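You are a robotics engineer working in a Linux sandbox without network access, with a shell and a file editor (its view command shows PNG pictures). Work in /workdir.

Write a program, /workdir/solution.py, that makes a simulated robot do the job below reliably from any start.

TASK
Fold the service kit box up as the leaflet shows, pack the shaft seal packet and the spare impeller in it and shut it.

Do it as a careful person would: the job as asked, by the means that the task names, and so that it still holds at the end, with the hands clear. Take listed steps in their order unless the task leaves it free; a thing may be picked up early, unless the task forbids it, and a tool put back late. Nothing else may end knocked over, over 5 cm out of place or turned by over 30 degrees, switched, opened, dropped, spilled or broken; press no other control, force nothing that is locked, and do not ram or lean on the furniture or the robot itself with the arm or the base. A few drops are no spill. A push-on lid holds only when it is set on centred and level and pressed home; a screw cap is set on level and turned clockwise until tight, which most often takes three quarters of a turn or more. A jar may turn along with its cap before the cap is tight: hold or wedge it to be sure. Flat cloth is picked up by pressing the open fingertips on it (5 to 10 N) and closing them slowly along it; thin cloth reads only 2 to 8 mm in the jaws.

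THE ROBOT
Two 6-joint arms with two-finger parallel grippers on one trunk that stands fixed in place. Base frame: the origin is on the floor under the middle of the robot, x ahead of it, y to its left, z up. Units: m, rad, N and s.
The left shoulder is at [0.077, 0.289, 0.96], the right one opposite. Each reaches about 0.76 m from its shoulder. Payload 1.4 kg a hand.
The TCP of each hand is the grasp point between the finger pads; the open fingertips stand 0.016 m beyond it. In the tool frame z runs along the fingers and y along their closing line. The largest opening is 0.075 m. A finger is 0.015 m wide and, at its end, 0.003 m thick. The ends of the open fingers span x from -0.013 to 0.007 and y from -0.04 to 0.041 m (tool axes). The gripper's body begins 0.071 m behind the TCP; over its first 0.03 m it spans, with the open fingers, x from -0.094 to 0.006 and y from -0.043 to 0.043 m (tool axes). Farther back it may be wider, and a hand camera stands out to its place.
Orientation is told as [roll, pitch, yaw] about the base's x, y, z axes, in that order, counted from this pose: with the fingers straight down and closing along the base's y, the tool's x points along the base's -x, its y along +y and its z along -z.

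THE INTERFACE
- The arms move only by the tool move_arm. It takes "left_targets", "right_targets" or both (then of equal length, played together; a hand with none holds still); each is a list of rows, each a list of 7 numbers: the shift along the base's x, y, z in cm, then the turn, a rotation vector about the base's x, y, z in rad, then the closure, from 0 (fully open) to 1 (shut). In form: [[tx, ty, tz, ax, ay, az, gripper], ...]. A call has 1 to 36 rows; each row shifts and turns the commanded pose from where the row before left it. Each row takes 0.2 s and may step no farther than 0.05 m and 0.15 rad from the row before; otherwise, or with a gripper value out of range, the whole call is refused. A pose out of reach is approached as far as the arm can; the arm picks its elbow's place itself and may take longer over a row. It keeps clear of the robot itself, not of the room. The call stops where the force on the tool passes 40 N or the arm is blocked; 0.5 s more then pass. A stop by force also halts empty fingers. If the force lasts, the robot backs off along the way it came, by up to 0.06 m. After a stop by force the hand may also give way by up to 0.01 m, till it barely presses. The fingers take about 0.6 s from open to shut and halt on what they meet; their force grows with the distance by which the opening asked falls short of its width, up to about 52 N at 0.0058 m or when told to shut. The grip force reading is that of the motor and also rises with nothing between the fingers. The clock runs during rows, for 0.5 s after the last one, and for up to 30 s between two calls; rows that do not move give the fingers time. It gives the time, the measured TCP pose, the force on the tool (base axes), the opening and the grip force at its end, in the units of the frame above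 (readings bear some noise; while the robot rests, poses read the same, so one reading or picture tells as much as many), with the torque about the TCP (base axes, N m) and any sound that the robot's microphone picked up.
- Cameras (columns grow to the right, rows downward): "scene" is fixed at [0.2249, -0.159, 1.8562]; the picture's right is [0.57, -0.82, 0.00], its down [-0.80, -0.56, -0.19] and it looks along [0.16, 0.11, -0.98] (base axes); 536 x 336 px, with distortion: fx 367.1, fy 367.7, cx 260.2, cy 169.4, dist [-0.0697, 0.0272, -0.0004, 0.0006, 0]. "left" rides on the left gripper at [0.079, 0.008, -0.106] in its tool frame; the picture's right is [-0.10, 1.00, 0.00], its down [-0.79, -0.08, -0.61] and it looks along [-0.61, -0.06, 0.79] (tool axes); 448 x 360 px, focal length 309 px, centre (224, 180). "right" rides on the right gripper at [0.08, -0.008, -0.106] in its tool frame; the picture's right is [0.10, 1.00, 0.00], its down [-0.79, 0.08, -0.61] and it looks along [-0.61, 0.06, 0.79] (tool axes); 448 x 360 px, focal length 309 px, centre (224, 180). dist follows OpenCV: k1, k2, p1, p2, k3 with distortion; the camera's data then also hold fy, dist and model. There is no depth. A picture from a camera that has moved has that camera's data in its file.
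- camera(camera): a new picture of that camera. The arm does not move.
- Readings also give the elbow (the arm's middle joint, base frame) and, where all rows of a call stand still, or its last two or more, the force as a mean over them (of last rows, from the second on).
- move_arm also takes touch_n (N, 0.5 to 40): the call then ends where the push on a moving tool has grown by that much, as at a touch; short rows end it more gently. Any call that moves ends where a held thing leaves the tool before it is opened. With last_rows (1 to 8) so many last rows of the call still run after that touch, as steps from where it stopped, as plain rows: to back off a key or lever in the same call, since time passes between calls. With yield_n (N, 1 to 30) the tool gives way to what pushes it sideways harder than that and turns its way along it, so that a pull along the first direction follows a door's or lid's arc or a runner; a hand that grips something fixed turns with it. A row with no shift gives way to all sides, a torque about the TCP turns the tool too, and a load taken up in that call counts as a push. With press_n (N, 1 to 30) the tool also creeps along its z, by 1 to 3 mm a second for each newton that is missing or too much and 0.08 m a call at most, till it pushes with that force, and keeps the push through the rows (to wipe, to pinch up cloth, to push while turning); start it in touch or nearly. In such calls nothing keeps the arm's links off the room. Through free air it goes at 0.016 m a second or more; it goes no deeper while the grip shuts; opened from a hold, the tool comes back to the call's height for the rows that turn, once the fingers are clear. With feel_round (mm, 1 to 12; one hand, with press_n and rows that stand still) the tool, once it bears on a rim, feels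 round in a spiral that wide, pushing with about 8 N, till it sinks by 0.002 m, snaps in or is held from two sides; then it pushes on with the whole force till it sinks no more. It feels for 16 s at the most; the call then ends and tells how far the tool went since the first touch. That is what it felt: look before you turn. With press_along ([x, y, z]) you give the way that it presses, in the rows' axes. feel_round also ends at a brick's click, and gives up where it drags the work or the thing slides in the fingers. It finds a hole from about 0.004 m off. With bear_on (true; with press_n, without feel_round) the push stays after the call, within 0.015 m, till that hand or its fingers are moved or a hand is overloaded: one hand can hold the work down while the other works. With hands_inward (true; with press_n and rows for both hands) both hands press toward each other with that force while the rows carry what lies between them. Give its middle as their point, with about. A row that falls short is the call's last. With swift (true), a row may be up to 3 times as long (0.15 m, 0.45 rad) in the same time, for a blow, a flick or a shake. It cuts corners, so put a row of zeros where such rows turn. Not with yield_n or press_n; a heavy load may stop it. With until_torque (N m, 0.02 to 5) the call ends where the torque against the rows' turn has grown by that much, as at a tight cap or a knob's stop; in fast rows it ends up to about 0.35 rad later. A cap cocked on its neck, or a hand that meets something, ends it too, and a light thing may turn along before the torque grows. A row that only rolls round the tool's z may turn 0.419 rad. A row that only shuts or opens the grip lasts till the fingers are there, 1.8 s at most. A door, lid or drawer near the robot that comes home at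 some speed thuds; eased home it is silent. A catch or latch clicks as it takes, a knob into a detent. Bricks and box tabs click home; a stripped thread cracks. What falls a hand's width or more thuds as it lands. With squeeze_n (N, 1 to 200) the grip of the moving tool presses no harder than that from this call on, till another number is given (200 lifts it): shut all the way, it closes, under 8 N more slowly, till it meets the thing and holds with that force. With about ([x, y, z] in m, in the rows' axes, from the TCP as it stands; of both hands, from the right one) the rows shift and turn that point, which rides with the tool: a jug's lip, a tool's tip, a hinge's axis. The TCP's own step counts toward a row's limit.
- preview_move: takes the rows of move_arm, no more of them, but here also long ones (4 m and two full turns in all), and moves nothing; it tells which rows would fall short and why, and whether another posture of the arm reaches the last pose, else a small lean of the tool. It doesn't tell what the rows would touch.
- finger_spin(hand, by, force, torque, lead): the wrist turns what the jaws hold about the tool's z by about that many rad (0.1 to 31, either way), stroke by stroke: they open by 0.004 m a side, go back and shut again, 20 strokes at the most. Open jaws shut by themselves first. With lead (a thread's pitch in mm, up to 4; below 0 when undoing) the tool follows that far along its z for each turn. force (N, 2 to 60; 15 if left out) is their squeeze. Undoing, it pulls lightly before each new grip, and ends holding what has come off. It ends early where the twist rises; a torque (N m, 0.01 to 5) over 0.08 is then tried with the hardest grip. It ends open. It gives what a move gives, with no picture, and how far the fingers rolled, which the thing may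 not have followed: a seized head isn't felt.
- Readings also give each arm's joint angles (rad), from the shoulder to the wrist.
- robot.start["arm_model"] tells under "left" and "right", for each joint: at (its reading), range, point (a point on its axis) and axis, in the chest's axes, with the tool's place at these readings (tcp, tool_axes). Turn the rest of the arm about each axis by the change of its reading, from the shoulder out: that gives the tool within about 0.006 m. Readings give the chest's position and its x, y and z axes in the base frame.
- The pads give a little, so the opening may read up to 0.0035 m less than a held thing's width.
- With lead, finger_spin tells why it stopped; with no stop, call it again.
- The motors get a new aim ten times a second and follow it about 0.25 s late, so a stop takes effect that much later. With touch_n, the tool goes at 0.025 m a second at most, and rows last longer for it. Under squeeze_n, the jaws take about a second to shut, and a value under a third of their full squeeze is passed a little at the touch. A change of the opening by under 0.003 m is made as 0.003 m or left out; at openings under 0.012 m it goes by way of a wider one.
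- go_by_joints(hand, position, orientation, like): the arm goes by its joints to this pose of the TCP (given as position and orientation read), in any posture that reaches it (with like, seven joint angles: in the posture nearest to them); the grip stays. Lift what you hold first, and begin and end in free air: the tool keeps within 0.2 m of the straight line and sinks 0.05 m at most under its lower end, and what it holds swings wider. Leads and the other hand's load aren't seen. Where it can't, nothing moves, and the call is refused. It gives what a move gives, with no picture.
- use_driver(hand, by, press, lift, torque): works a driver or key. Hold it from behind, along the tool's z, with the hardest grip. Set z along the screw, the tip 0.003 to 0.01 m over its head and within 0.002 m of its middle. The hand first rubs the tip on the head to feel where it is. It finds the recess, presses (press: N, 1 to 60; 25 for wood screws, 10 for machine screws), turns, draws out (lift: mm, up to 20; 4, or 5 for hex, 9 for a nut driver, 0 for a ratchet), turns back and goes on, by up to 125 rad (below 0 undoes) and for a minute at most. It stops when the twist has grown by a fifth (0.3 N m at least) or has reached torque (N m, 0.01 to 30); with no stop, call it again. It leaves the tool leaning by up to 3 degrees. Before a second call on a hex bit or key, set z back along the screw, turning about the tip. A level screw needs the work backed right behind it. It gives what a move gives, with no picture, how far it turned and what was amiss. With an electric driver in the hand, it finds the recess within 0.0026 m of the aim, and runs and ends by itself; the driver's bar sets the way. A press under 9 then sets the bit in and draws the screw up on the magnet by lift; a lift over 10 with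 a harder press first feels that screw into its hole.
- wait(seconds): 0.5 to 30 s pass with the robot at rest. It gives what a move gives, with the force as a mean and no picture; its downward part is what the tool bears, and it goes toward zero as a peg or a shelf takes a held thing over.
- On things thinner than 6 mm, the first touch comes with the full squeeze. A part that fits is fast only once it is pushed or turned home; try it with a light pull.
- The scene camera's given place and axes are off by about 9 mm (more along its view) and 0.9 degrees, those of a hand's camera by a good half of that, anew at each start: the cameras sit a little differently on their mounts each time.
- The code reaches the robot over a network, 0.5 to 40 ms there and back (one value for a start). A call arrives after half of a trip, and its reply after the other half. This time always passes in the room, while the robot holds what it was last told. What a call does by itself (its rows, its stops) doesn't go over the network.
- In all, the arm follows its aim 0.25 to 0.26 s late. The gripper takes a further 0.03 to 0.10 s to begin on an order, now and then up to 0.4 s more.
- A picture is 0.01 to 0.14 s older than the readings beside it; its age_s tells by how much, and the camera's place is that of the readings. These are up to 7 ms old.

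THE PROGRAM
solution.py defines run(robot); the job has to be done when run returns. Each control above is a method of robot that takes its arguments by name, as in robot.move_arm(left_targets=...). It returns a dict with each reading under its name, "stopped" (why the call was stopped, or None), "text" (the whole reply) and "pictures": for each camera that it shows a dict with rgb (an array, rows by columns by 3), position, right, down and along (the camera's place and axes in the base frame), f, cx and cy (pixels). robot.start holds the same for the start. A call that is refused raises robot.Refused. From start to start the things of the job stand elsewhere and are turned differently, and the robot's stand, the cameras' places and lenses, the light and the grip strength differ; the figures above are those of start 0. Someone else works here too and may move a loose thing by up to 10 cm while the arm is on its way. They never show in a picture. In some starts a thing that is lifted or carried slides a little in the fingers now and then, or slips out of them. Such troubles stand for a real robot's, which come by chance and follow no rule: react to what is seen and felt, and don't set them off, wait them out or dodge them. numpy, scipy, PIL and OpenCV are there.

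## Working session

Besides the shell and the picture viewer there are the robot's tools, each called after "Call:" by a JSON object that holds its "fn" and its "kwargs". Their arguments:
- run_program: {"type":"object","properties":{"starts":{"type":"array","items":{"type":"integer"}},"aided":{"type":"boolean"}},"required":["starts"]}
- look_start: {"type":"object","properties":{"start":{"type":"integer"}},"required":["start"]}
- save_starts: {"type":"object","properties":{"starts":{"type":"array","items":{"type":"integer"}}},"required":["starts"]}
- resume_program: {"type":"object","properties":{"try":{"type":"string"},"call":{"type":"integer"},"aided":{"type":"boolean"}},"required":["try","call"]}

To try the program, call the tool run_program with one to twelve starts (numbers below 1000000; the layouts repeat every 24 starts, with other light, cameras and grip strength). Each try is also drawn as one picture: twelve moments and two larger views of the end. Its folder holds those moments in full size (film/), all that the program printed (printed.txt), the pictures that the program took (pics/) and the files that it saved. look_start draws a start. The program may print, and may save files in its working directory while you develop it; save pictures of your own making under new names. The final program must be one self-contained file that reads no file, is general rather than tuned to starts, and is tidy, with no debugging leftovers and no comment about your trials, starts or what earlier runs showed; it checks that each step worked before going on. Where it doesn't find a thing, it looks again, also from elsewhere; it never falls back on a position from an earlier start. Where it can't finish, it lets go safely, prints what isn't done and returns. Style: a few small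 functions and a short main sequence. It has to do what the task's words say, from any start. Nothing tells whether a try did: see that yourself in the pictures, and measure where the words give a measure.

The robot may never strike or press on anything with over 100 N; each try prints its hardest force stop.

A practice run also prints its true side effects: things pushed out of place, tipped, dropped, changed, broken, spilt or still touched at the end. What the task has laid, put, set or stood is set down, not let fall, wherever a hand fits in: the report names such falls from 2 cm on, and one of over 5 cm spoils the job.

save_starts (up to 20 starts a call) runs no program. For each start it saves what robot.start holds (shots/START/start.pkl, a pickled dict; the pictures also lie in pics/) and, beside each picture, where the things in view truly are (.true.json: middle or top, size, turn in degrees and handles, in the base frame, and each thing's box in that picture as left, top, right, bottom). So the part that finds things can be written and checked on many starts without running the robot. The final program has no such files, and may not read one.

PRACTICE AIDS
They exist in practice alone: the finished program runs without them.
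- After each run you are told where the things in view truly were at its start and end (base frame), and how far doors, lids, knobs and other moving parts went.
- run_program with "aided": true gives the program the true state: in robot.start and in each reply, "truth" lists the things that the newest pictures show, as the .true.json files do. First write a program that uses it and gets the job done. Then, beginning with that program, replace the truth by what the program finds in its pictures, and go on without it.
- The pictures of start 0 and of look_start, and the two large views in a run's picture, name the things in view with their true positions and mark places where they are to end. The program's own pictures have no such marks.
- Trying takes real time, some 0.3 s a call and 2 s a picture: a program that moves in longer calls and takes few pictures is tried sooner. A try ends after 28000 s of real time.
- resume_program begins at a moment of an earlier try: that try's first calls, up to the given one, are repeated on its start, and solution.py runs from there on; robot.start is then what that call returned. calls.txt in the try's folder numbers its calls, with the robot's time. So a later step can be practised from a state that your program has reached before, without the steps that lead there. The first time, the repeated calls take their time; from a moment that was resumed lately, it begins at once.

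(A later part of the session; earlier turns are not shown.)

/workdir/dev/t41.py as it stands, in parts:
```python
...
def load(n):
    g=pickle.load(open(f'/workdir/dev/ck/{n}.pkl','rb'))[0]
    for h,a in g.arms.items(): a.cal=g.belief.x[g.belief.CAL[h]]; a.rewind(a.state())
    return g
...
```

```bash
cd /workdir; for s in 30 35 46; do echo "--- $s"; awk '/== front/{f=1} /== roll/{f=0} f' runs/121_start$s/log.txt | grep -v "^look" | sed -n '1,3p;10,36p' | cut -c1-150; done; sed -n 264,267p runs/121_start27/calls.txt | cut -c1-400
```

```text
--- 30
256 == front box[419  62 741] 27 t0 be+=-21 s+=89 be-=-21 s-=88 fr=30 fe+=88 tp=33 fe-=88 in=1 | est[413.2  57.7 742.3  26.2] s-=88 s+=90 fe-=91 fe+=8
right [ 1.4  0.7 31.4] (0, 0, 6, 20) hold [ 0.  55.   6.5] [-0.  -5.9 -8.1] [ 0.   8.1 -5.9]
259 hold l:-4,59,4 P1,-1,-18 w74.8 g0
268 swept [  0.  -71.   86.8] [ 0.2 -0.9  0.3] r:-0,-70,87 P0,2,-1 w57.0 g0 fr=74 tp=46
269 swept [  0.  -59.8  83. ] [ 0.3 -1.4  0.1] r:-0,-54,84 P0,2,-1 w57.0 g0 fr=82 fe+=89 tp=49 in=4
270 swept [  0.  -52.3  76.8] [ 0.3 -2.   0.2] r:-1,-46,76 P-0,1,-2 w57.0 g0 fr=84 tp=58 in=7
271 swept [  0.  -47.1  69.2] [ 0.4 -2.5  0.8] r:-1,-42,64 P0,0,-4 w57.0 g1 tp=72 in=9
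272 swept [  0.  -44.3  61.1] [ 0.4 -2.3  1.9] r:-1,-43,50 P-0,-1,-3 w57.2 g1 s-=90 fr=83 tp=93 in=12
273 swept [  0.  -43.7  52.6] [ 0.4 -2.   2.2] r:-1,-42,47 P-0,-0,-7 w57.2 g1 tp=90 in=19
274 swept [  0.  -42.2  49.2] [ 0.5 -1.8  2.3] r:-1,-42,46 P0,0,-6 w54.3 g1 tp=88 in=23
275 swept [  0.  -41.3  44.7] [ 0.6 -1.7  2.3] r:-1,-43,45 P0,0,-6 w51.3 g0 in=26
276 swept [  0.  -41.8  38.8] [ 0.6 -1.6  1.8] r:-1,-43,43 P1,-0,-6 w42.9 g1 fr=84 tp=86 fe-=89 in=31
277 swept [  0.  -42.7  32.2] [ 0.6 -1.3  0.8] r:-0,-46,40 P1,-1,-8 w40.0 g1 tp=83 in=41
278 swept [  0.  -43.5  25.6] [ 0.7 -1.1  1.2] r:-1,-46,23 P1,-1,-5 w40.0 g0 fr=89 tp=97 in=46
279 swept [  0.  -45.   19.3] [ 0.6 -1.1  1.7] r:1,-45,15 P0,-1,-3 w37.0 g0 in=51
280 swept [  0.  -46.8  14.6] [ 0.5 -1.1  1.8] r:2,-46,14 P0,-1,-2 w37.0 g1
281 swept [  0.  -46.8  14.6] [ 0.4 -1.2  2.2] r:1,-46,12 P0,-1,-1 w37.0 g0 in=54
282 swept [  0.  -46.8  14.6] [ 0.3 -1.2  2.5] r:1,-46,12 P-0,-1,-1 w37.0 g1
283 held r:1,-46,12 P-0,-1,-1 w37.0 g1
284 pinched r:1,-49,11 P-0,-1,-1 w24.6 g12 tp=95 in=66
285 pinched r:1,-54,12 P-0,-0,-2 w8.6 g26 fr=90 tp=70 in=110
   ! 287 ['stopped in row 4 (right hand): the held thing left the tool; the commanded pose is now the measured one']
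288 eased r:3,-72,19 P0,0,0 w8.9 g26 s-=89 tp=75 in=105
   ! 289 ['heard: click, click']
289 slid r:-2,-72,1 P-0,-0,-10 w8.4 g54 tp=82 in=99
291 eased r:4,-71,19 P-0,-0,1 w8.9 g34
293 topped r:2,-72,53 P0,0,-16 w2.7 g0 tp=85 in=94
--- 35
242 == front box[369 -30 741] 27 t0 s+=88 be+=-17 fe+=88 fr=33 tp=32 s-=89 be-=-20 in=1 fe-=88 | est[356.8 -21.2 745.7  29. ] s-=89 s+=90 fe-=89 fe+=9
right [ 1.3  0.7 39.8] (15, 0, 0, 20) hold [ 0.  55.   6.5] [-0.  -5.9 -8.1] [ 0.   8.1 -5.9]
245 hold l:-5,58,3 P1,-2,-18 w74.8 g0 bk=0
254 swept [ 15.  -71.   86.8] [ 0.  -1.5  0.1] r:16,-69,86 P-0,1,-1 w56.8 g0 fr=72 tp=49
255 swept [ 15.  -59.8  83. ] [-0.1 -2.1  0.2] r:16,-54,82 P-0,1,-1 w56.8 g0 fe+=89 fr=81 tp=52 in=6
256 swept [ 15.  -52.3  76.8] [-0.2 -2.5  0. ] r:16,-48,78 P-0,1,-4 w56.8 g0 fr=83 tp=56 in=7 fe-=89
257 swept [ 15.  -47.1  69.2] [-0.3 -2.9  0.8] r:16,-42,63 P-1,0,-5 w57.1 g0 tp=76 in=10
258 swept [ 15.  -44.3  61.1] [-0.3 -2.6  1.4] r:16,-43,54 P-1,-0,-5 w57.1 g1 fr=81 tp=90
259 swept [ 15.  -43.7  52.6] [-0.4 -2.5  1.7] r:16,-43,49 P-1,-0,-9 w57.1 g2 s+=90 in=18
260 swept [ 15.  -42.2  49.2] [-0.5 -2.4  1.7] r:16,-43,49 P-1,0,-9 w54.4 g1 in=20
261 swept [ 15.  -41.3  44.7] [-0.6 -2.2  1.2] r:16,-43,48 P-1,1,-10 w51.7 g1 tp=88 in=22
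262 swept [ 15.  -41.8  38.8] [-0.7 -2.1  0.5] r:16,-44,45 P-1,-0,-10 w42.8 g0 fr=82 tp=81 in=36
263 swept [ 15.  -42.7  32.2] [-0.7 -1.6  1.3] r:15,-48,25 P-1,-1,-6 w40.1 g1 fr=88 tp=94 in=52
264 swept [ 15.  -43.5  25.6] [-0.6 -1.3  2. ] r:14,-46,20 P-1,-1,-5 w40.1 g1 tp=96
265 swept [ 15.  -45.   19.3] [-0.5 -1.2  2.2] r:13,-46,17 P-0,-1,-4 w37.1 g0 in=53
266 swept [ 15.  -46.8  14.6] [-0.3 -1.1  2.2] r:13,-47,15 P-0,-1,-3 w37.1 g1
267 swept [ 15.  -46.8  14.6] [-0.2 -1.1  2.1] r:13,-47,15 P-0,-1,-3 w37.1 g1 in=55
268 swept [ 15.  -46.8  14.6] [-0.  -1.1  2.2] r:13,-47,14 P0,-1,-3 w37.1 g0
269 held r:13,-47,14 P0,-1,-3 w37.1 g0
270 pinched r:13,-48,14 P0,-1,-3 w23.8 g13 tp=95 in=65
271 pinched r:13,-51,14 P-0,-0,-4 w11.6 g24 fe+=90 fr=90 tp=69 in=107
272 pinched r:13,-53,14 P0,-0,-4 w8.5 g40 tp=70 in=110
274 eased r:11,-71,16 P0,-0,1 w10.2 g7 in=109
   ! 275 ['stopped in row 9 (right hand): the held thing left the tool; the commanded pose is now the measured one']
276 slid r:13,-71,3 P-0,-0,-11 w9.5 g2 tp=78 in=102
278 eased r:13,-71,14 P-0,0,5 w9.2 g11
   ! 280 ['heard: click, click', 'stopped in row 7 (right hand): the held thing left the tool; the commanded pose is now the measured one']
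281 eased r:13,-71,19 P0,0,0 w8.8 g22 tp=80 in=100
   ! 282 ['stopped in row 8 (right hand): the force on the tool passed its limit at 40 N (the readings are from after the stop); the commanded pose is
282 SETBACK a move was cut short: stopped in row 8 (right hand): the force on the tool passed its limit at 40 N (the readings are from after the stop)
--- 46
261 == front box[403  65 741] 27 t0 s+=90 be+=-31 fr=29 s-=88 be-=-26 fe+=88 tp=32 fe-=88 in=1 | est[409.7  59.1 742.   26.8] s-=89 s+=90 fe-=89 fe+=9
right [ 1.4  0.7 32.6] (0, 0, 6, 20) hold [-25.   55.    4.2] [-1.  -1.8 -9.8] [-4.9 -8.5  2.1]
264 hold l:-24,59,4 P-1,-0,-19 w74.8 g0
273 swept [  0.  -71.   86.8] [ 0.7 -1.3  0. ] r:0,-68,87 P-0,1,0 w57.2 g0 fr=73 tp=49
274 swept [  0.  -59.8  83. ] [ 0.7 -1.7 -0.1] r:0,-55,84 P0,1,-1 w57.2 g0 fr=80 fe+=89 tp=51 fe-=89
275 swept [  0.  -52.3  76.8] [ 0.7 -2.3  0.1] r:0,-46,75 P-0,1,-2 w57.2 g0 fr=83 tp=60 in=8
276 swept [  0.  -47.1  69.2] [ 0.7 -2.8  0.9] r:0,-41,63 P-1,-1,-2 w57.2 g0 tp=77 in=10
277 swept [  0.  -44.3  61.1] [ 0.6 -2.4  1.7] r:1,-44,52 P-0,-1,-3 w57.2 g1 fr=80 tp=92
278 swept [  0.  -43.7  52.6] [ 0.5 -2.3  1.9] r:-0,-43,49 P-1,-1,-7 w57.4 g1 s-=90 tp=91 in=16
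279 swept [  0.  -42.2  49.2] [ 0.5 -2.2  2. ] r:0,-43,49 P-0,-0,-6 w54.6 g1 tp=90 in=18
280 swept [  0.  -41.3  44.7] [ 0.5 -2.1  1.5] r:-0,-43,48 P0,0,-7 w51.6 g1 in=20
281 swept [  0.  -41.8  38.8] [ 0.5 -2.   0.5] r:0,-43,46 P0,-1,-7 w42.8 g0 tp=86 in=26
282 swept [  0.  -42.7  32.2] [ 0.4 -1.7 -0.8] r:1,-46,42 P0,-1,-8 w40.0 g0 fr=82 tp=79 in=41
283 swept [  0.  -43.5  25.6] [ 0.5 -1.3 -0. ] r:-1,-48,20 P-0,-1,-5 w40.0 g0 fr=89 tp=96 in=53
284 swept [  0.  -45.   19.3] [ 0.6 -1.1  0.7] r:-1,-47,14 P0,-1,-3 w37.2 g0 in=54
285 swept [  0.  -46.8  14.6] [ 0.6 -1.   1. ] r:-1,-48,12 P0,-1,-2 w37.2 g0
286 swept [  0.  -46.8  14.6] [ 0.7 -1.   1.3] r:-1,-47,11 P0,-1,-2 w37.2 g1
287 swept [  0.  -46.8  14.6] [ 0.7 -1.   1.8] r:-1,-47,11 P0,-1,-1 w37.2 g0
288 held r:-1,-47,11 P0,-1,-1 w37.2 g0
289 pinched r:-0,-48,11 P0,-1,-1 w24.8 g11 tp=95 in=65
290 pinched r:-0,-53,11 P0,-0,-2 w8.8 g23 fr=90 tp=70 in=110
292 eased r:-3,-71,17 P0,-0,3 w10.4 g5 in=109
   ! 293 ['stopped in row 9 (right hand): the force on the tool passed its limit at 40 N (the readings are from after the stop); the commanded pose is
293 SETBACK a move was cut short: stopped in row 9 (right hand): the force on the tool passed its limit at 40 N (the readings are from after the stop)
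again [419.2  55.2 740. ] 26.66482568148726 0.95
peer right 0.98 [180.   0.]
measure front 90.0 0.97 89
right [ 1.5  0.7 32.6] (0, 0, 6, 20) hold [-25.   55.    4.2] [-1.  -1.8 -9.8] [-4.9 -8.5  2.1]
304 hold l:-25,58,3 P-1,0,-17 w74.8 g0 box[405  58 741] 27 t0 in=102
307 swept [   0.  -187.9   25.7] [0. 0. 0.] r:2,-187,26 P-0,-0,-0 w58.0 g0
264 511.4 s move_arm
265 512.3 s move_arm
266 513.3 s move_arm
267 517.9 s move_arm
```

```bash
cd /workdir; for s in 44; do echo "--- $s"; awk '/== ep/{f=1} /== roll/{f=0} f' runs/121_start$s/log.txt | grep -v "^look" | sed -n '1,90p' | cut -c1-150; done
```

```text
--- 44
220 == ep box[398 -25 742] 8 t0 be-=-19 be+=-32 s-=89 s+=89 fe-=88 fe+=88 | est[400.5 -25.  743.2   8.1] s-=89 s+=91 fe-=90 fe+=89 be-=-17 be+=-32
right [ 1.3  0.7 39.6] (0, 0, 0, -28) hold [ 0.  55.   6.5] [-0.  -5.9 -8.1] [ 0.   8.1 -5.9]
223 hold l:-5,56,4 P1,1,-17 w74.6 g0 ld=-0
226 at edge r:-0,-183,-2 P-0,6,-4 w75.0 g1
227 lifted 88 -12 r:-0,-135,64 P0,3,-0 w75.0 g0 fr=10 tp=59 in=14
228 dwelt r:0,-132,65 P0,3,-0 w75.0 g1 tp=63 in=12
229 released r:-0,-194,1 P-0,-1,-1 w74.9 g0 fr=-0 tp=31 in=-0
230 swept [   0.  -169.3   14.2] [0. 0. 0.] r:-1,-172,13 P0,1,1 w75.0 g0 tp=34 in=1
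231 swept [   0.  -163.1   31.8] [ 0.  -0.2 -0.5] r:-1,-154,33 P0,2,-0 w75.0 g0 fr=6 tp=48 in=5
232 swept [   0.  -153.7   48.1] [ 0.  -0.4 -0.7] r:-1,-145,44 P0,1,2 w75.0 g1 fr=13 tp=51
233 swept [   0.  -141.5   63.6] [ 0.  -0.6 -0.8] r:-1,-133,59 P0,1,2 w75.0 g0 fr=21 tp=52
234 swept [   0.  -126.8   75.3] [ 0.  -0.9 -0.4] r:-1,-123,72 P0,1,1 w75.0 g0 fr=31
235 swept [   0.  -109.9   81.7] [ 0.1 -0.8 -0.2] r:-0,-110,80 P0,1,1 w62.6 g1 fr=38 tp=54 in=7
236 swept [  0.  -91.3  84.9] [ 0.1 -0.8 -0. ] r:-0,-92,84 P0,2,1 w51.4 g1 fr=47 tp=58
237 swept [  0.  -75.2  85.5] [ 0.  -0.9 -0.1] r:0,-74,86 P0,1,-0 w36.2 g0 fr=60 tp=57
238 swept [  0.  -75.2  85.5] [ 0.  -1.  -0.2] r:0,-74,86 P0,1,-0 w36.2 g1
239 swept [  0.  -75.2  85.5] [ 0.  -1.2 -0.4] r:0,-74,87 P0,1,-0 w36.0 g0
240 held r:0,-74,87 P0,1,-0 w36.0 g1
measure front 40.0 0.97 39
245 == front box[398 -25 741] 8 t0 be-=-19 be+=-32 s-=89 fr=31 s+=89 fe-=88 tp=32 in=1 fe+=88 | est[400.6 -24.3 743.6   8.3] s-=87 s+=92 fe-=91 fe+=90
right [ 1.3  0.7 39.8] (15, 0, 0, 20) hold [ 0.  55.   6.5] [-0.  -5.9 -8.1] [ 0.   8.1 -5.9]
248 hold l:-5,57,3 P1,0,-18 w74.6 g0
251 swept [  15.  -187.9   25.6] [0. 0. 0.] r:17,-185,35 P0,-0,-1 w56.8 g0
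252 swept [  15.  -172.6   46.1] [ 0.  -0.2  0.1] r:15,-170,45 P0,-1,1 w57.0 g0
253 swept [  15.  -156.    61.6] [-0.  -0.5  0.2] r:15,-153,61 P0,-0,1 w57.0 g0
254 swept [  15.  -137.    72.6] [-0.1 -0.9 -0. ] r:16,-133,74 P-0,0,0 w57.0 g0 fr=36 tp=34
255 swept [  15.  -115.7   81.2] [-0.1 -1.3 -0.3] r:16,-112,84 P-0,1,-1 w57.0 g0 fr=46 tp=40 in=3
256 swept [ 15.  -93.1  85.9] [-0.2 -1.6 -0.6] r:16,-90,88 P-0,1,-1 w57.0 g0 fr=56 tp=47 in=5
257 swept [ 15.  -71.   86.8] [-0.3 -1.9 -0.7] r:16,-68,88 P-0,1,-1 w57.0 g0 fr=67 tp=52 in=6
258 swept [ 15.  -59.8  83. ] [-0.3 -2.3 -0.6] r:15,-55,82 P-0,1,-2 w57.0 g0 fr=72 tp=58 in=8
259 swept [ 15.  -52.3  76.8] [-0.3 -2.7 -0.1] r:15,-48,73 P-1,0,-3 w57.0 g0 tp=71 in=10
260 swept [ 15.  -47.1  69.2] [-0.3 -2.7  1.1] r:15,-47,60 P-1,0,-3 w57.0 g0 fr=67 tp=91
261 swept [ 15.  -44.3  61.1] [-0.4 -2.4  1.8] r:15,-47,55 P-0,0,-4 w57.0 g0 s-=90 tp=97
262 swept [ 15.  -43.7  52.6] [-0.4 -2.1  1.6] r:16,-47,54 P-0,1,-9 w57.1 g0 in=11
263 swept [ 15.  -42.2  49.2] [-0.5 -1.6  0.9] r:16,-47,54 P-0,2,-10 w54.1 g0 fe-=90 fe+=89
264 swept [ 15.  -41.3  44.7] [-0.5 -1.1 -0.2] r:15,-47,54 P-0,3,-13 w50.1 g0 tp=95 in=12
265 swept [ 15.  -41.8  38.8] [-0.5 -0.7 -2. ] r:15,-47,53 P-0,2,-14 w43.4 g2 fe-=92 tp=93 in=15 fe+=92
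266 swept [ 15.  -42.7  32.2] [-0.4 -0.2 -3. ] r:15,-47,51 P-0,1,-18 w42.2 g11 fr=69 tp=78 in=36
267 swept [ 15.  -43.5  25.6] [-0.2  0.  -3. ] r:15,-47,49 P-0,2,-20 w41.6 g12 fr=71 s+=90 fe-=94 tp=67 in=50 fe+=93
268 swept [ 15.  -45.   19.3] [-0.1  0.1 -3. ] r:15,-48,48 P1,2,-21 w40.3 g14 tp=62 in=55
269 swept [ 15.  -46.8  14.6] [-0.1  0.1 -3. ] r:15,-49,48 P1,2,-21 w38.7 g13 fe-=92 tp=60 in=58 fe+=92
270 swept [ 15.  -46.8  14.6] [-0.   0.1 -3. ] r:15,-49,48 P1,2,-20 w38.7 g13
271 swept [ 15.  -46.8  14.6] [-0.   0.1 -3. ] r:16,-49,48 P1,2,-20 w38.7 g13 fr=72 fe-=91 fe+=90
272 held r:16,-49,48 P1,2,-20 w38.7 g13
273 pinched r:16,-49,48 P1,2,-20 w38.7 g12 fe-=89 fe+=89
274 pinched r:15,-52,48 P1,2,-20 w23.4 g28 fr=77 tp=28 in=97
275 pinched r:15,-52,49 P1,3,-21 w18.2 g36 fr=81 tp=14 in=112
276 pinched r:15,-48,50 P1,2,-21 w6.2 g54 fr=90 fe-=90 tp=18 in=137 fe+=90
278 eased r:15,-66,51 P1,1,-14 w7.4 g12 tp=33 in=126
   ! 279 ['stopped in row 16 (right hand): the held thing left the tool; the commanded pose is now the measured one']
280 slid r:11,-69,46 P1,1,-27 w8.5 g11 fr=88 tp=44 in=112
282 eased r:14,-66,51 P1,1,-13 w6.4 g27 s-=89 fr=90 tp=50 in=123
   ! 284 ['stopped in row 5 (right hand): the held thing left the tool; the commanded pose is now the measured one']
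285 eased r:14,-67,51 P1,1,-13 w9.0 g10 fr=88 tp=48 in=105
286 slid r:14,-66,49 P1,1,-29 w8.6 g8 tp=54
288 eased r:14,-65,52 P1,1,-11 w6.7 g17 fr=90 tp=43 in=123
290 eased r:15,-65,52 P1,1,-11 w7.0 g16 tp=48 in=118
   ! 291 ['stopped in row 9 (right hand): the held thing left the tool; the commanded pose is now the measured one']
   ! 292 ['stopped in row 6 (right hand): the held thing left the tool; the commanded pose is now the measured one']
293 slid r:10,-69,46 P1,1,-28 w7.2 g16 box[395 -27 741] 7 t0 tp=42 in=122
295 eased r:11,-68,51 P1,1,-12 w6.9 g17 tp=37 in=127
   ! 297 ['stopped in row 3 (right hand): the held thing left the tool; the commanded pose is now the measured one']
   ! 298 ['stopped in row 2 (right hand): the held thing left the tool; the commanded pose is now the measured one']
299 eased r:8,-68,51 P1,1,-12 w7.4 g16 box[392 -27 741] 7 t0 tp=40 in=121
   ! 300 ['stopped in row 9 (right hand): the held thing left the tool; the commanded pose is now the measured one']
   ! 301 ['stopped in row 4 (right hand): the held thing left the tool; the commanded pose is now the measured one']
302 slid r:-0,-65,48 P1,0,-31 w7.2 g15 box[387 -24 741] 6 t0 tp=43 in=124
304 eased r:2,-65,51 P2,1,-14 w6.7 g22 tp=40 in=127
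   ! 306 ['stopped in row 5 (right hand): the held thing left the tool; the commanded pose is now the measured one']
307 eased r:-1,-66,51 P2,0,-14 w9.3 g12 box[384 -22 741] 5 t0 fr=87 tp=38 in=109
308 slid r:-2,-64,50 P1,0,-29 w8.6 g9 fr=88 tp=49 in=108
310 eased r:-1,-64,52 P2,0,-12 w7.2 g18 fr=90 tp=37 in=125
312 eased r:-1,-64,52 P3,0,-11 w6.9 g24 tp=40 in=127
   ! 313 ['stopped in row 10 (right hand): the held thing left the tool; the commanded pose is now the measured one']
314 slid r:-4,-65,46 P1,0,-27 w6.7 g16 tp=34 in=128
316 eased r:-2,-65,51 P2,0,-13 w6.7 g21
318 topped r:22,-65,53 P-1,-0,-15 w2.1 g0 s-=90 fr=50 fe-=88 tp=42 in=80 fe+=88
318 SETBACK the tabs did not click l:-1,60,2 P0,1,-16 w74.6 g0
again [384.9 -21.3 740. ] 5.782947478927824 0.95
bring front [398.3 -30.7   7.8] [411.5  60.6  26.9]
see packet scene [ 526.3 -276.2] 0 0.95
see impeller scene [ 422.9 -271.2] 0 0.89
slide right 1.5 [-86.5 -28.8  26.5] [25.5 88.7  0. ] 19
peer right 0.85 [300   0]
334 nipped r:-87,-29,24 P0,-0,-0 w2.4 g28 in=76
335 hold r:-87,-29,24 P0,-0,-0 w2.4 g28
336 slid r:-46,32,28 P-0,0,0 w2.4 g28 box[401  68 743] 24 t1 s-=89
peer right 0.97 [180.   0.]
measure front 50.0 0.81 48
right [ 1.5  0.3 32.2] (0, 0, 6, 20) hold [ 0.  55.   6.5] [ 1.5 -5.7 -8.1] [-2.1  7.8 -5.9]
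```

```bash
cd /workdir; cut -c1-200 runs/121_start45/log.txt | head -50; echo; cut -c1-200 runs/121_start39/log.txt | head -30; sed -n 1,60p dev/p4.py
```

```text
calibrate left 38 [ -6.9   0.  110. ] [0.88, 0.99, 0.98, 0.96, 0.58] True
calibrate right 46 [-126.9  -40.   110. ] [0.95, 0.82, 0.9, 0.99, 0.82] True
see packet scene [ 735.5 -139.3] 96 1.0
see impeller scene [ 598.6 -179.5] 0 1.0
items [array([-31.5,  39.7]), array([-33.4,  41.5])] shift [-17.7  34.3  -0. ]
31 == surv box[501  55 741] 19 t0 | est[469.1  95.  739.   22.9] 
see packet scene [ 735.5 -139.2] 96 1.0
see impeller scene [ 598.6 -179.5] 0 1.0
34 == room box[501  55 741] 19 t0 | est[469.1  95.  739.   22.9] 
bring sides [469.1  95.   22.9] [425.9 101.4  67.4]
see packet scene [ 735.5 -139.2] 96 1.0
see impeller scene [ 598.6 -179.5] 0 1.0
drag 2.8417850220773255 [  60.  240.    3. -112.  -50.    3.] 227.0671842097558
look left 0.0
look left 0.0
peer left 0.98 [120   0]
look left 0.97
42 SETBACK the box is not where it was l:-52,138,169 P0,0,0 w75.0 g0
again [470.   94.8 740. ] 18.347735255692573 0.92
bring sides [470.   94.8  18.3] [425.9 101.4  67.4]
see packet scene [ 735.5 -139.2] 96 1.0
see impeller scene [ 598.6 -179.5] 0 1.0
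drag 2.907097994682564 [  60.  240.    3.  -60. -105.    3.] 245.387548645832
look left 0.0
look left 0.0
peer left 0.98 [150   0]
look left 0.87
52 SETBACK the box is not where it was l:-66,117,170 P0,0,-2 w75.0 g0
again [470.5  95.4 740. ] 18.571913291474843 0.92
bring sides [470.5  95.4  18.6] [425.9 101.4  67.4]
see packet scene [ 735.5 -139.3] 96 1.0
see impeller scene [ 598.5 -179.5] 0 1.0
drag 3.0043246826650853 [  60.  240.    3. -112.    0.    3.] 110.7506176635645
look left 0.0
look left 0.0
peer left 0.98 [150   0]
look left 0.88
62 SETBACK the box is not where it was l:-67,119,166 P0,0,2 w75.0 g0
again [470.8  95.7 740. ] 18.68868584984213 0.92
bring sides [470.8  95.7  18.7] [425.9 101.4  67.4]
see packet scene [ 735.5 -139.3] 96 1.0
see impeller scene [ 598.5 -179.5] 0 1.0
drag 3.4898092714778604 [  60.  105.    3.  -60. -160.    3.] 145.90749249822645
look left 0.95
68 SETBACK the box is not where it was l:44,167,72 P0,-0,-0 w75.0 g0
again [470.1  95.4 740. ] 18.45673569148882 0.92
bring sides [470.1  95.4  18.5] [425.9 101.4  67.4]
see packet scene [ 735.5 -139.2] 96 1.0
see impeller scene [ 598.6 -179.5] 0 1.0
drag 3.8656979515330177 [   0.  240.    3. -112.  -50.    3.] 67.78970866288165

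calibrate left 39 [ -6.9   0.  110. ] [0.9, 0.93, 0.98, 0.82, 0.96] True
calibrate right 40 [-126.9  -80.   110. ] [0.98, 0.95, 0.99, 0.94, 0.97] True
see packet scene [ 579.9 -145.5] 108 0.96
see impeller scene [ 387.  -120.5] 0 0.6
see impeller right [ 384.  -116.2] 0 0.37
see impeller right [ 685. -277.] 0 0.0
see impeller left [710.5 200.7] 0 0.0
see impeller right [606.   98.8] 0 0.0
see impeller right [ 687.  -171.8] 0 0.0
see impeller left [513.  34.] 0 0.0
Traceback (most recent call last):
  File "/workdir/dev/devkit.py", line 54, in staged
    f(rig); spy.take(spy.wait(seconds=0.5)); show(rig,'== '+f.__name__,est=True)
    ~^^^^^
  File "solution.py", line 13, in surv
    survey(g); print('items',[(g.items[n][0]-trueitem(g,n)[0])[:2] for n in SIZES],'shift',g.scene_shift)
    ~~~~~~^^^
  File "/workdir/dev/p6.py", line 42, in survey
    find_item(rig, item)
    ~~~~~~~~~^^^^^^^^^^^
  File "/workdir/dev/p4.py", line 47, in find_item
    raise Stuck(f"the {item} is not to be seen")
p1.Stuck: the impeller is not to be seen

48 failed l:-156,364,189 P0,0,-2 w75.0 g0 r:-358,-360,189 P1,-0,-3 w75.0 g0 box[514 137 741] 20 t0 | est[516.3 130.  742.6  19.8] 
from p3 import *

# ---------------------------------------------------------------- the packet and the impeller

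LEANS = np.arange(-10, 46, 5)
PACKED = {"packet": vec(31, 3, CARD), "impeller": vec(-41, 3, CARD)}
RADIUS = {"packet": 43, "impeller": 27}
# how far beyond its middle a fingertip goes down to draw an item: the impeller is too smooth unless its hub is hooked
HOOK = {"packet": 0, "impeller": 20}

# a hand, its place over the table, and how far its fingers lean ahead
VANTAGES = [("right", 350, -170, -5), ("right", 450, -170, 22), ("left", 450, 80, 22), ("right", 440, -40, 0),
            ("right", 500, -300, 15), ("left", 380, 150, 0)]


def see_item(rig, item, camera, within):
    """Look for an item round its last known place, and tell whether it was seen.

    The scene camera is the less exact, so it overrules that place only if the item has clearly moved.
    """
    overview, far, known = rig.overview(camera), camera == "scene", rig.items[item][0]
    allowed = ~grown(~rig.table | rig.leaflet | far & rig.box_cells(overview.eye), 2) & (GRID[..., 0] < 860)
    place, yaw, agrees = overview.find_item(item, known, allowed, within, far)
    print("see", item, camera, place[:2], yaw, round(agrees, 2))
    seen = agrees > (0.65 if far else 0.45)
    if seen and np.linalg.norm((place - known)[:2]) >= 22 * far:
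        rig.items[item] = place, yaw
    return seen


def look_down(rig, name, x, y, lean):
    """Take a hand to where its camera has a wide view of the table."""
    hover(rig, name, rig.local(vec(x, y, 920)), rig.axes.T @ leaning(0, lean) @ upright(180))


def find_item(rig, item, from_above=True):
    """Look from above, and then with each hand from several places."""
    withdraw(rig, *HANDS)
    if from_above and see_item(rig, item, "scene", 1000):
        return
    for name, *vantage in VANTAGES:
        look_down(rig, name, *vantage)
        seen = see_item(rig, item, name, 1000)
        withdraw(rig, name)
        if seen:
            return
    raise Stuck(f"the {item} is not to be seen")


def item_place(rig, item):
    return rig.local(rig.items[item][0]) * [1, 1, 0]


def other_cells(rig, item):
    """The cells that the other item covers."""
    return silhouette([hull for n, pose in rig.items.items() if n != item for hull in item_hulls(n, *pose)])


def obstacles(rig, item):
    """Points of the raised card and of the other item's top, in the box frame."""
```

```bash
cd /workdir; cat dev/p1b.py; cat dev/t41.py dev/t42.py
```

```text
from p1 import *


# ---------------------------------------------------------------- the table seen from above

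CELL = 4.0
GRID = np.stack([*np.meshgrid(np.arange(0, 1000, CELL), np.arange(-600, 720, CELL), indexing="ij"),
                 np.full((250, 330), TABLE)], -1)


def cells(points):
    """Column and row in the grid."""
    return ((points[..., :2] - GRID[0, 0, :2]) / CELL)[..., ::-1]


def disc(radius):
    return cv2.getStructuringElement(cv2.MORPH_ELLIPSE, (2 * int(radius) + 1,) * 2)


def grown(mask, radius):
    return cv2.dilate(mask.astype(np.uint8), disc(radius)) > 0


def blobs(mask, smallest_radius):
    """The connected parts of a mask, largest first, without what is thin."""
    count, labels, stats, _ = cv2.connectedComponentsWithStats(
        cv2.morphologyEx(mask.astype(np.uint8), cv2.MORPH_OPEN, disc(smallest_radius)))
    return [labels == 1 + i for i in np.argsort(-stats[1:, cv2.CC_STAT_AREA])[:12]]


def filled(mask):
    """The convex hull of a mask."""
    hull = np.zeros(mask.shape, np.uint8)
    if mask.any():
        cv2.fillConvexPoly(hull, cv2.convexHull(cv2.findNonZero(mask.astype(np.uint8))), 1)
    return hull > 0


def distance_to(mask):
    return CELL * cv2.distanceTransform((~mask).astype(np.uint8), cv2.DIST_L2, 5)


def table_tones(warmth, lightness, yellowness):
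    """The tones of the table, which is the coolest large and bright area."""
    bright = lightness > np.percentile(lightness, 90) - 0.6
    counts, edges = np.histogram(warmth[bright], np.arange(-0.6, 1, 0.01))
    counts = gaussian_filter(counts.astype(float), 1.5)
    peaks = (counts >= np.roll(counts, 1)) & (counts >= np.roll(counts, -1)) & (counts > 0.3 * counts.max())
    tone = edges[peaks.argmax()] + 0.005
    plain = bright & (np.abs(warmth - tone) < 0.03)
    return (tone, np.median(lightness[plain]), np.median(yellowness[plain])) if plain.any() else (0, 0, 0)


SIZES = {"packet": vec(70, 50, 18), "impeller": vec(54, 54, 16)}


def item_hulls(item, origin, yaw):
    """The corners of the packet, or points round the impeller's two rims."""
    if item == "packet":
        rim = np.array([heading(a) for a in (45, 135, 225, 315)]) * SIZES[item] / np.sqrt(2)
    else:
        rim = np.array([heading(a) for a in range(0, 360, 30)]) * SIZES[item] / 2
    return [vec(*origin[:2], TABLE) + np.r_[rim, rim + SIZES[item] * Z] @ turn(Z, yaw).T]


def silhouette(hulls, eye=1e7 * Z):
    """The grid cells that convex pieces hide from an eye, or else that lie under them."""
    mask = np.zeros(GRID.shape[:2], np.uint8)
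    for hull in hulls:
        ray = hull - eye
        spots = cells(eye + ray * (TABLE - eye[2]) / np.minimum(ray[:, 2:], -10))
        cv2.fillConvexPoly(mask, cv2.convexHull(np.round(16 * spots).astype(np.int32)), 1, shift=4)
    return mask > 0


def lookup(image, points, outside=0.0):
    return sample(image, cells(points), outside)


class Overview:
    """A picture laid out on the table's plane, in tones relative to the table's own."""

    def __init__(self, view, height, hidden, bare):
        self.eye = view.position - (height - TABLE) * Z
        uv = view.project(GRID + (height - TABLE) * Z)
        self.seen = (sample(hidden.astype(np.float32), uv, 1) < 0.5) & ((GRID - self.eye) @ view.axes[:, 2] > 30)
        warmth, lightness, yellowness = (sample(image, uv) for image in tones(view))
        self.clipped, glare = sample(view.rgb.max(2), uv) > 244, sample(view.rgb[..., 2], uv) > 246
        if bare is None or np.sum(bare & self.seen & ~glare) < 300:
            bare = (GRID[..., 0] > 300) & (GRID[..., 0] < 750) & (np.abs(GRID[..., 1]) < 400)
        bare = bare & self.seen & ~glare
        tone = table_tones(warmth[bare], lightness[bare], yellowness[bare]) if bare.any() else (0, 0, 0)
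        self.warmth = np.where(glare, 0, warmth - tone[0])
        self.lightness, self.yellowness = lightness - tone[1], yellowness - tone[2]
        pale = np.interp(sample(view.rgb[..., 0], uv), (235, 252), (0.33, 0.2))
        self.card = np.where(self.lightness > -1.6, np.clip((self.warmth - pale) / 0.1, -1, 1), -0.3) * self.seen

    def match(self, evidence, hulls, origin, yaws, within):
        """The place and yaw at which a thing's silhouette covers the most evidence, and how much of it agrees."""
        column, row = np.clip(np.round(cells(origin)), 0, vec(*GRID.shape[1::-1]) - 1).astype(int)
        origin, best = GRID[row, column], (-np.inf,)
        near = np.pad((np.linalg.norm(GRID - origin, axis=2) < within)[1:-1, 1:-1], 1)
        for yaw in yaws:
            shape = silhouette(hulls(origin, yaw), self.eye)
            kernel = 2 * shape.astype(np.float32) - grown(shape, 4)
            rows, columns = np.nonzero(kernel)
            top, left = rows.min(initial=row), columns.min(initial=column)
            kernel = kernel[top:rows.max(initial=row) + 1, left:columns.max(initial=column) + 1]
            response = cv2.filter2D(evidence.astype(np.float32), -1, kernel, anchor=(int(column - left), int(row - top)),
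                                    borderType=cv2.BORDER_CONSTANT)
            i, j = np.unravel_index(np.where(near, response, -np.inf).argmax(), near.shape)
            if response[i, j] > best[0]:
                best = response[i, j], yaw, GRID[i, j] + CELL * vec(peak(*response[i - 1:i + 2, j]), peak(*response[i, j - 1:j + 2]), 0)
        _, yaw, place = best
        shape = silhouette(hulls(place, yaw), self.eye)
        return place, yaw, np.sum(evidence[shape] > 0.3) / max(np.sum(shape & self.seen), 0.4 * shape.sum(), 1)

    def find_box(self, origin, yaws, angles, within):
        return self.match(self.card, lambda place, yaw: box_hulls(place, yaw, angles), origin, yaws, within)

    def find_angle(self, belief, panel):
        """The angle of one crease that best explains where card is seen; near the expected one if in doubt."""
        def evidence(angle):
            angles = np.where(np.array(NAMES) == panel, angle, belief.angles)
            shape = silhouette(box_hulls(vec(*belief.x[:2], TABLE), belief.x[3], angles), self.eye)
            return self.card[shape].sum() - 0.5 * abs(angle - belief.angle(panel))

        return max(range(-40 * ("ear" in panel), 111, 5), key=evidence)

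    def find_item(self, item, origin, allowed, within, far=False):
        """The blue packet or the brass impeller; from afar, brass can't be told from card."""
        colour = -self.warmth - 0.06 if item == "packet" else self.warmth - 0.05 if far else self.yellowness - 0.1
        solid = cv2.morphologyEx(np.clip(colour / 0.08, 0, 1) * (self.seen & allowed), cv2.MORPH_CLOSE, disc(2))
        evidence = (1.3 * solid - 0.3) * (self.seen & allowed)
        for reach in (within, 30):
            origin, yaw, agrees = self.match(evidence, lambda place, yaw: item_hulls(item, place, yaw), origin,
                                             range(0, 180 if item == "packet" else 1, 4), reach)
        return origin, yaw, agrees

    def find_table(self, box):
        """The bare part of the table's top that is in view, round the cells that the box hides."""
        bare = self.seen & (self.lightness > -0.6) & (np.abs(self.warmth) < 0.06)
        near = grown(box, 25)
        return max(blobs(bare | box, 3), key=lambda blob: np.sum(blob & bare & near), default=box) & ~grown(box, 3)

    def find_leaflet(self, box, table):
        cream = self.seen & (self.lightness > -0.6) & (self.warmth > 0.08) & ~grown(box, 5)
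        cream &= filled(table | (GRID[..., 0] + GRID[..., 1] / 2 > 700))
        cream = cv2.morphologyEx(cream.astype(np.uint8), cv2.MORPH_OPEN, disc(1)) > 0
        parts, near = blobs(cream | grown(cream, 10) & self.clipped, 2), distance_to(box) < 350
        return filled(max(parts, key=lambda part: np.sum(part & near & filled(table)), default=np.zeros_like(box)))
import sys; sys.path.insert(0,'/workdir/dev')
from p6 import *
import pickle
np.set_printoptions(precision=2,suppress=True,linewidth=200)
def load(n):
    g=pickle.load(open(f'/workdir/dev/ck/{n}.pkl','rb'))[0]
    for h,a in g.arms.items(): a.cal=g.belief.x[g.belief.CAL[h]]; a.rewind(a.state())
    return g
def draw(g):
    im=np.zeros(GRID.shape[:2]+(3,),np.uint8); im[g.table]=(160,160,160)
    R=room_needed(g,"sides"); im[R]=(im[R]*0.5+(0,60,100)).astype(np.uint8)
    im[g.box_cells()]=(40,90,170); im[g.leaflet]=(200,255,255)
    for n,p in g.items.items(): im[silhouette(item_hulls(n,*p))]=(255,0,0) if n=='packet' else (0,255,255)
    r=np.linalg.norm((GRID-g.arms['right'].shoulder)[...,:2],axis=2); im[np.abs(r-480)<2]=(0,255,0); im[np.abs(r-560)<2]=(0,0,255)
    im[::25,::25]=255
    return im[::-1,::-1]
if __name__=='__main__':
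    ims=[]
    for n in sys.argv[1:]:
        im=np.ascontiguousarray(draw(load(n))); cv2.putText(im,n,(3,12),0,0.4,(255,255,255)); ims.append(im)
    while len(ims)%4: ims.append(0*ims[0])
    cv2.imwrite('/workdir/dev/out/maps.png',np.vstack([np.hstack(ims[i:i+4]) for i in range(0,len(ims),4)]))
import sys,pickle,numpy as np,cv2
run=sys.argv[1]; ns=list(map(int,sys.argv[2:]))
P=pickle.load(open(f'/workdir/runs/{run}/pics.pkl','rb'))
ims=[]
for p in P:
    if p['n'] in ns:
        im=cv2.resize(p['pic']['rgb'][...,::-1].copy(),(448,360)); cv2.putText(im,f"{p['n']} {p['cam']}",(5,20),0,0.7,(0,0,255),2); ims.append(im)
while len(ims)%3: ims.append(ims[0]*0)
cv2.imwrite('/workdir/dev/out/m.png',np.vstack([np.hstack(ims[i:i+3]) for i in range(0,len(ims),3)]))
print([p['n'] for p in P if min(ns)-10<p['n']<max(ns)+10])
```

```bash
cd /workdir; python dev/t42.py 121_start45 2 4 6 8 10 12 15 17 19; cp dev/out/m.png dev/out/m45.png; python dev/t42.py 121_start39 29 30 31 32 33 34 35 36 37 38; tail -32 runs/121_start45/log.txt | head -20 | cut -c1-200
```

```text
[20, 22, 24, 27, 29, 30, 32, 35, 38, 41, 44, 47]
80 SETBACK the box is not where it was l:-14,167,72 P-0,-0,1 w75.0 g0
again [471.1  96.  740. ] 18.870083128040744 0.93
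bring sides [471.1  96.   18.9] [425.9 101.4  67.4]
see packet scene [ 735.5 -139. ] 100 0.99
see impeller scene [ 598.6 -179.5] 0 1.0
drag 4.0703582772893245 [ -60.  240.    3.  -60. -105.    3.] 84.84207674933396
look left 0.0
look left 0.83
88 SETBACK the box is not where it was l:-78,299,143 P-0,-0,1 w75.0 g0
Traceback (most recent call last):
  File "/workdir/dev/devkit.py", line 54, in staged
    f(rig); spy.take(spy.wait(seconds=0.5)); show(rig,'== '+f.__name__,est=True)
    ~^^^^^
  File "solution.py", line 16, in f
    def f(g): attempt(g,*step[1:])
              ~~~~~~~^^^^^^^^^^^^^
  File "/workdir/dev/p6.py", line 231, in attempt
    raise setback
  File "/workdir/dev/p6.py", line 226, in attempt
    bring_box(rig, bay)Traceback (most recent call last):
  File "/workdir/dev/t42.py", line 9, in <module>
    cv2.imwrite('/workdir/dev/out/m.png',np.vstack([np.hstack(ims[i:i+3]) for i in range(0,len(ims),3)]))
                                         ~~~~~~~~~^^^^^^^^^^^^^^^^^^^^^^^^^^^^^^^^^^^^^^^^^^^^^^^^^^^^^^
ValueError: need at least one array to concatenate
```

View /workdir/dev/out/m45.png

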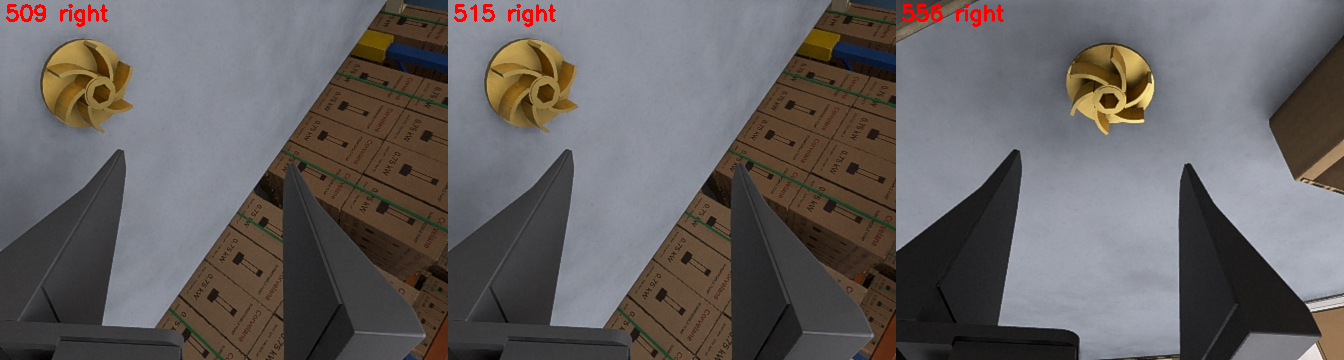

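View /workdir/dev/out/m.png

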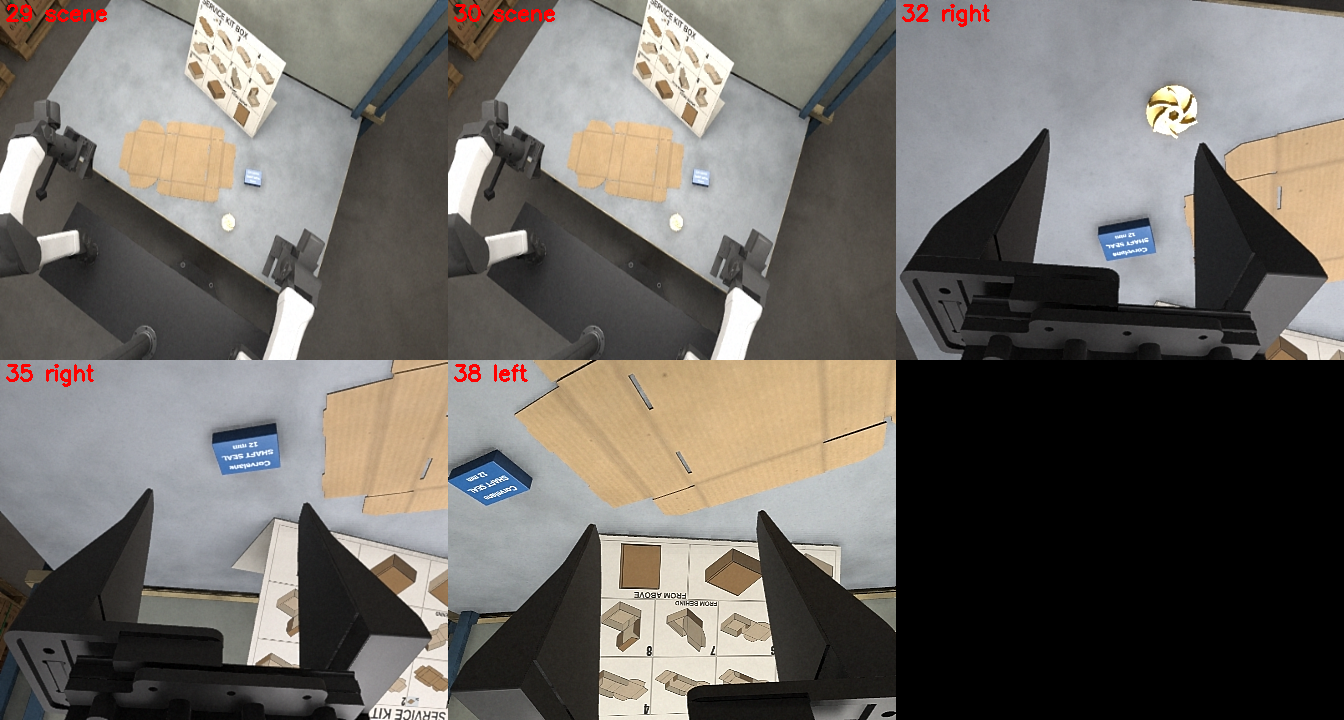

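```bash
cd /workdir; python - <<'E'
import pickle
P=pickle.load(open('runs/121_start45/pics.pkl','rb')); print([(p['n'],p['cam']) for p in P][:16])
E
ls dev/*.py | tr '\n' ' '; grep -l "pics.pkl" dev/*.py; sed -n '/def see_box/,$p' dev/p1.py | tail -42; sed -n 55,97p dev/p1.py
```

```text
[(3, 'scene'), (5, 'left'), (7, 'left'), (9, 'left'), (11, 'left'), (13, 'left'), (16, 'right'), (18, 'right'), (20, 'right'), (22, 'right'), (24, 'right'), (27, 'right'), (29, 'scene'), (30, 'scene'), (32, 'scene'), (33, 'scene')]
dev/ctl.py dev/dbg.py dev/devkit.py dev/dry.py dev/e1.py dev/e120.py dev/e2.py dev/e3.py dev/e4.py dev/ed.py dev/exp_over.py dev/fitbody.py dev/fitguard.py dev/fitguard2.py dev/grid.py dev/lib.py dev/mos.py dev/mosaic.py dev/ops.py dev/p1.py dev/p1b.py dev/p1b_119.py dev/p2.py dev/p3.py dev/p3_071.py dev/p3_073.py dev/p3_119.py dev/p3_old.py dev/p3_pinch.py dev/p3_pump.py dev/p3_two.py dev/p4.py dev/p4_119.py dev/p5.py dev/p6.py dev/p6_119.py dev/plan.py dev/rect.py dev/scan.py dev/scan2.py dev/sol_055.py dev/sol_058.py dev/sol_base.py dev/sol_full.py dev/sol_guard.py dev/sol_hook.py dev/sol_lid.py dev/sol_probe.py dev/t1.py dev/t10.py dev/t11.py dev/t12.py dev/t13.py dev/t14.py dev/t15.py dev/t16.py dev/t17.py dev/t18.py dev/t19.py dev/t2.py dev/t20.py dev/t21.py dev/t22.py dev/t23.py dev/t3.py dev/t30.py dev/t31.py dev/t32.py dev/t33.py dev/t34.py dev/t35.py dev/t36.py dev/t37.py dev/t38.py dev/t4.py dev/t40.py dev/t41.py dev/t42.py dev/t43.py dev/t44.py dev/t45.py dev/t46.py dev/t47.py dev/t48.py dev/t49.py dev/t5.py dev/t50.py dev/t51.py dev/t52.py dev/t6.py dev/t7.py dev/t8.py dev/t9.py dev/tab.py dev/vis0.py dev/devkit.py
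dev/t11.py
dev/t13.py
dev/t15.py
dev/t17.py
dev/t22.py
dev/t31.py
dev/t33.py
dev/t42.py
dev/t43.py
dev/t45.py
dev/t47.py
            points, uv, normal, panel = self.visible_edges(view, hidden)
            if len(points) < 10:
                break
            pixel, H = self.motion_in(view, name, points)
            _, _, creases, axes = self.folded()
            H[..., :3] = pixel
            H[..., 3] = np.einsum("nij,nj->ni", pixel, np.cross(Z, points - self.origin)) * DEG
            swing = np.cross(axes, points[:, None] - creases) * MOVES[panel][..., None] * DEG
            H[..., self.ANGLES][..., 1:] = np.einsum("nij,nkj->nik", pixel, swing[:, 1:])
            H = np.einsum("ni,nik->nk", normal, H)
            reach = np.clip(3 * shrink * np.sqrt(np.sum(H @ cov * H, 1)), 3, 60)
            offset, strength = nearest_edge(brown, hidden, uv, normal, reach)
            found = strength > 0.1
            step = np.zeros(n + 6)
            for k in range(10):
                scale = np.maximum(0.7, reach * (1 if k < 2 else 0.2))
                weight = found / (1 + ((offset - H @ step) / scale) ** 2) ** 2 / (reach / 2) ** 2
                total = information + (H.T * weight) @ H
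                step = np.linalg.solve(total, (H.T * weight) @ offset - information @ (state - prior))
            state += step
            self.x[:] = state[:n]
        else:
            agree = found & (np.abs(offset - H @ step) < 1.5)
            self.last_fit = view, uv, agree
            if agree.mean() > 0.4:
                self.cov = np.linalg.inv(total)[:n, :n]
                return agree.mean()
        self.x[:] = prior[:n]
        return 0.0


def nearest_edge(image, hidden, uv, normal, reach):
    """Offset and size of the clearest drop in the image along each normal, near ones preferred."""
    steps = np.arange(-reach.max() - 2, reach.max() + 2.1, 0.5)
    line = uv[:, None] + normal[:, None] * steps[:, None]
    values, blocked = sample(image, line), sample(hidden, line, 1) > 0
    drop = np.where(blocked[:, :-6] | blocked[:, 6:], 0, values[:, :-6] - values[:, 6:])
    steps = steps[3:-3]
    away = np.abs(steps) / reach[:, None]
    best = np.clip(np.where(away <= 1, drop * (1 - 0.4 * away), -1).argmax(1), 1, len(steps) - 2)
    around = [drop[np.arange(len(uv)), best + k] for k in (-1, 0, 1)]
    return steps[best] + 0.5 * peak(*around), around[1]


class View:
    """A pinhole camera with its picture."""

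    def __init__(self, picture, position=None, axes=None):
        self.rgb = picture["rgb"].astype(np.float32)
        self.position = 1000 * np.array(picture["position"]) if position is None else position
        self.axes = np.stack([picture[k] for k in ("right", "down", "along")], 1) if axes is None else axes
        self.focal = vec(picture["f"], picture.get("fy", picture["f"]))
        self.centre = vec(picture["cx"], picture["cy"])
        self.dist = picture.get("dist")

    def project(self, points):
        local = (points - self.position) @ self.axes
        xy = local[..., :2] / np.maximum(local[..., 2:], 1)
        if self.dist is not None:
            k1, k2, p1, p2, k3 = self.dist[:5]
            x, y = xy[..., 0], xy[..., 1]
            r2 = np.minimum(x * x + y * y, 2)
            radial = 1 + r2 * (k1 + r2 * (k2 + r2 * k3))
            xy = np.stack([x * radial + 2 * p1 * x * y + p2 * (r2 + 2 * x * x),
                           y * radial + 2 * p2 * x * y + p1 * (r2 + 2 * y * y)], -1)
        return xy * self.focal + self.centre


def tones(view):
    """Warmth (red over blue), lightness and yellowness (green over both) of every pixel, as logarithms."""
    red, green, blue = np.moveaxis(np.log(gaussian_filter(view.rgb, (0.7, 0.7, 0)) + 4), -1, 0)
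    return red - blue, (red + green + blue) / 3, green - (red + blue) / 2


def peak(before, middle, after):
    """Where a parabola through three values has its top, counted from the middle one."""
    return np.clip(0.5 * (before - after) / np.minimum(before - 2 * middle + after, -1e-6), -1, 1)


def sample(image, uv, outside=0.0):
    return map_coordinates(image, [uv[..., 1], uv[..., 0]], order=1, cval=outside)


# ---------------------------------------------------------------- the blank
```

Call:
{"fn": "save_starts", "kwargs": {"starts": [45,39]}}

```text
shots/45: start.pkl, pics/000_scene.true.json, pics/000_right.true.json, pics/000_left.true.json
shots/39: start.pkl, pics/000_scene.true.json, pics/000_right.true.json, pics/000_left.true.json
```

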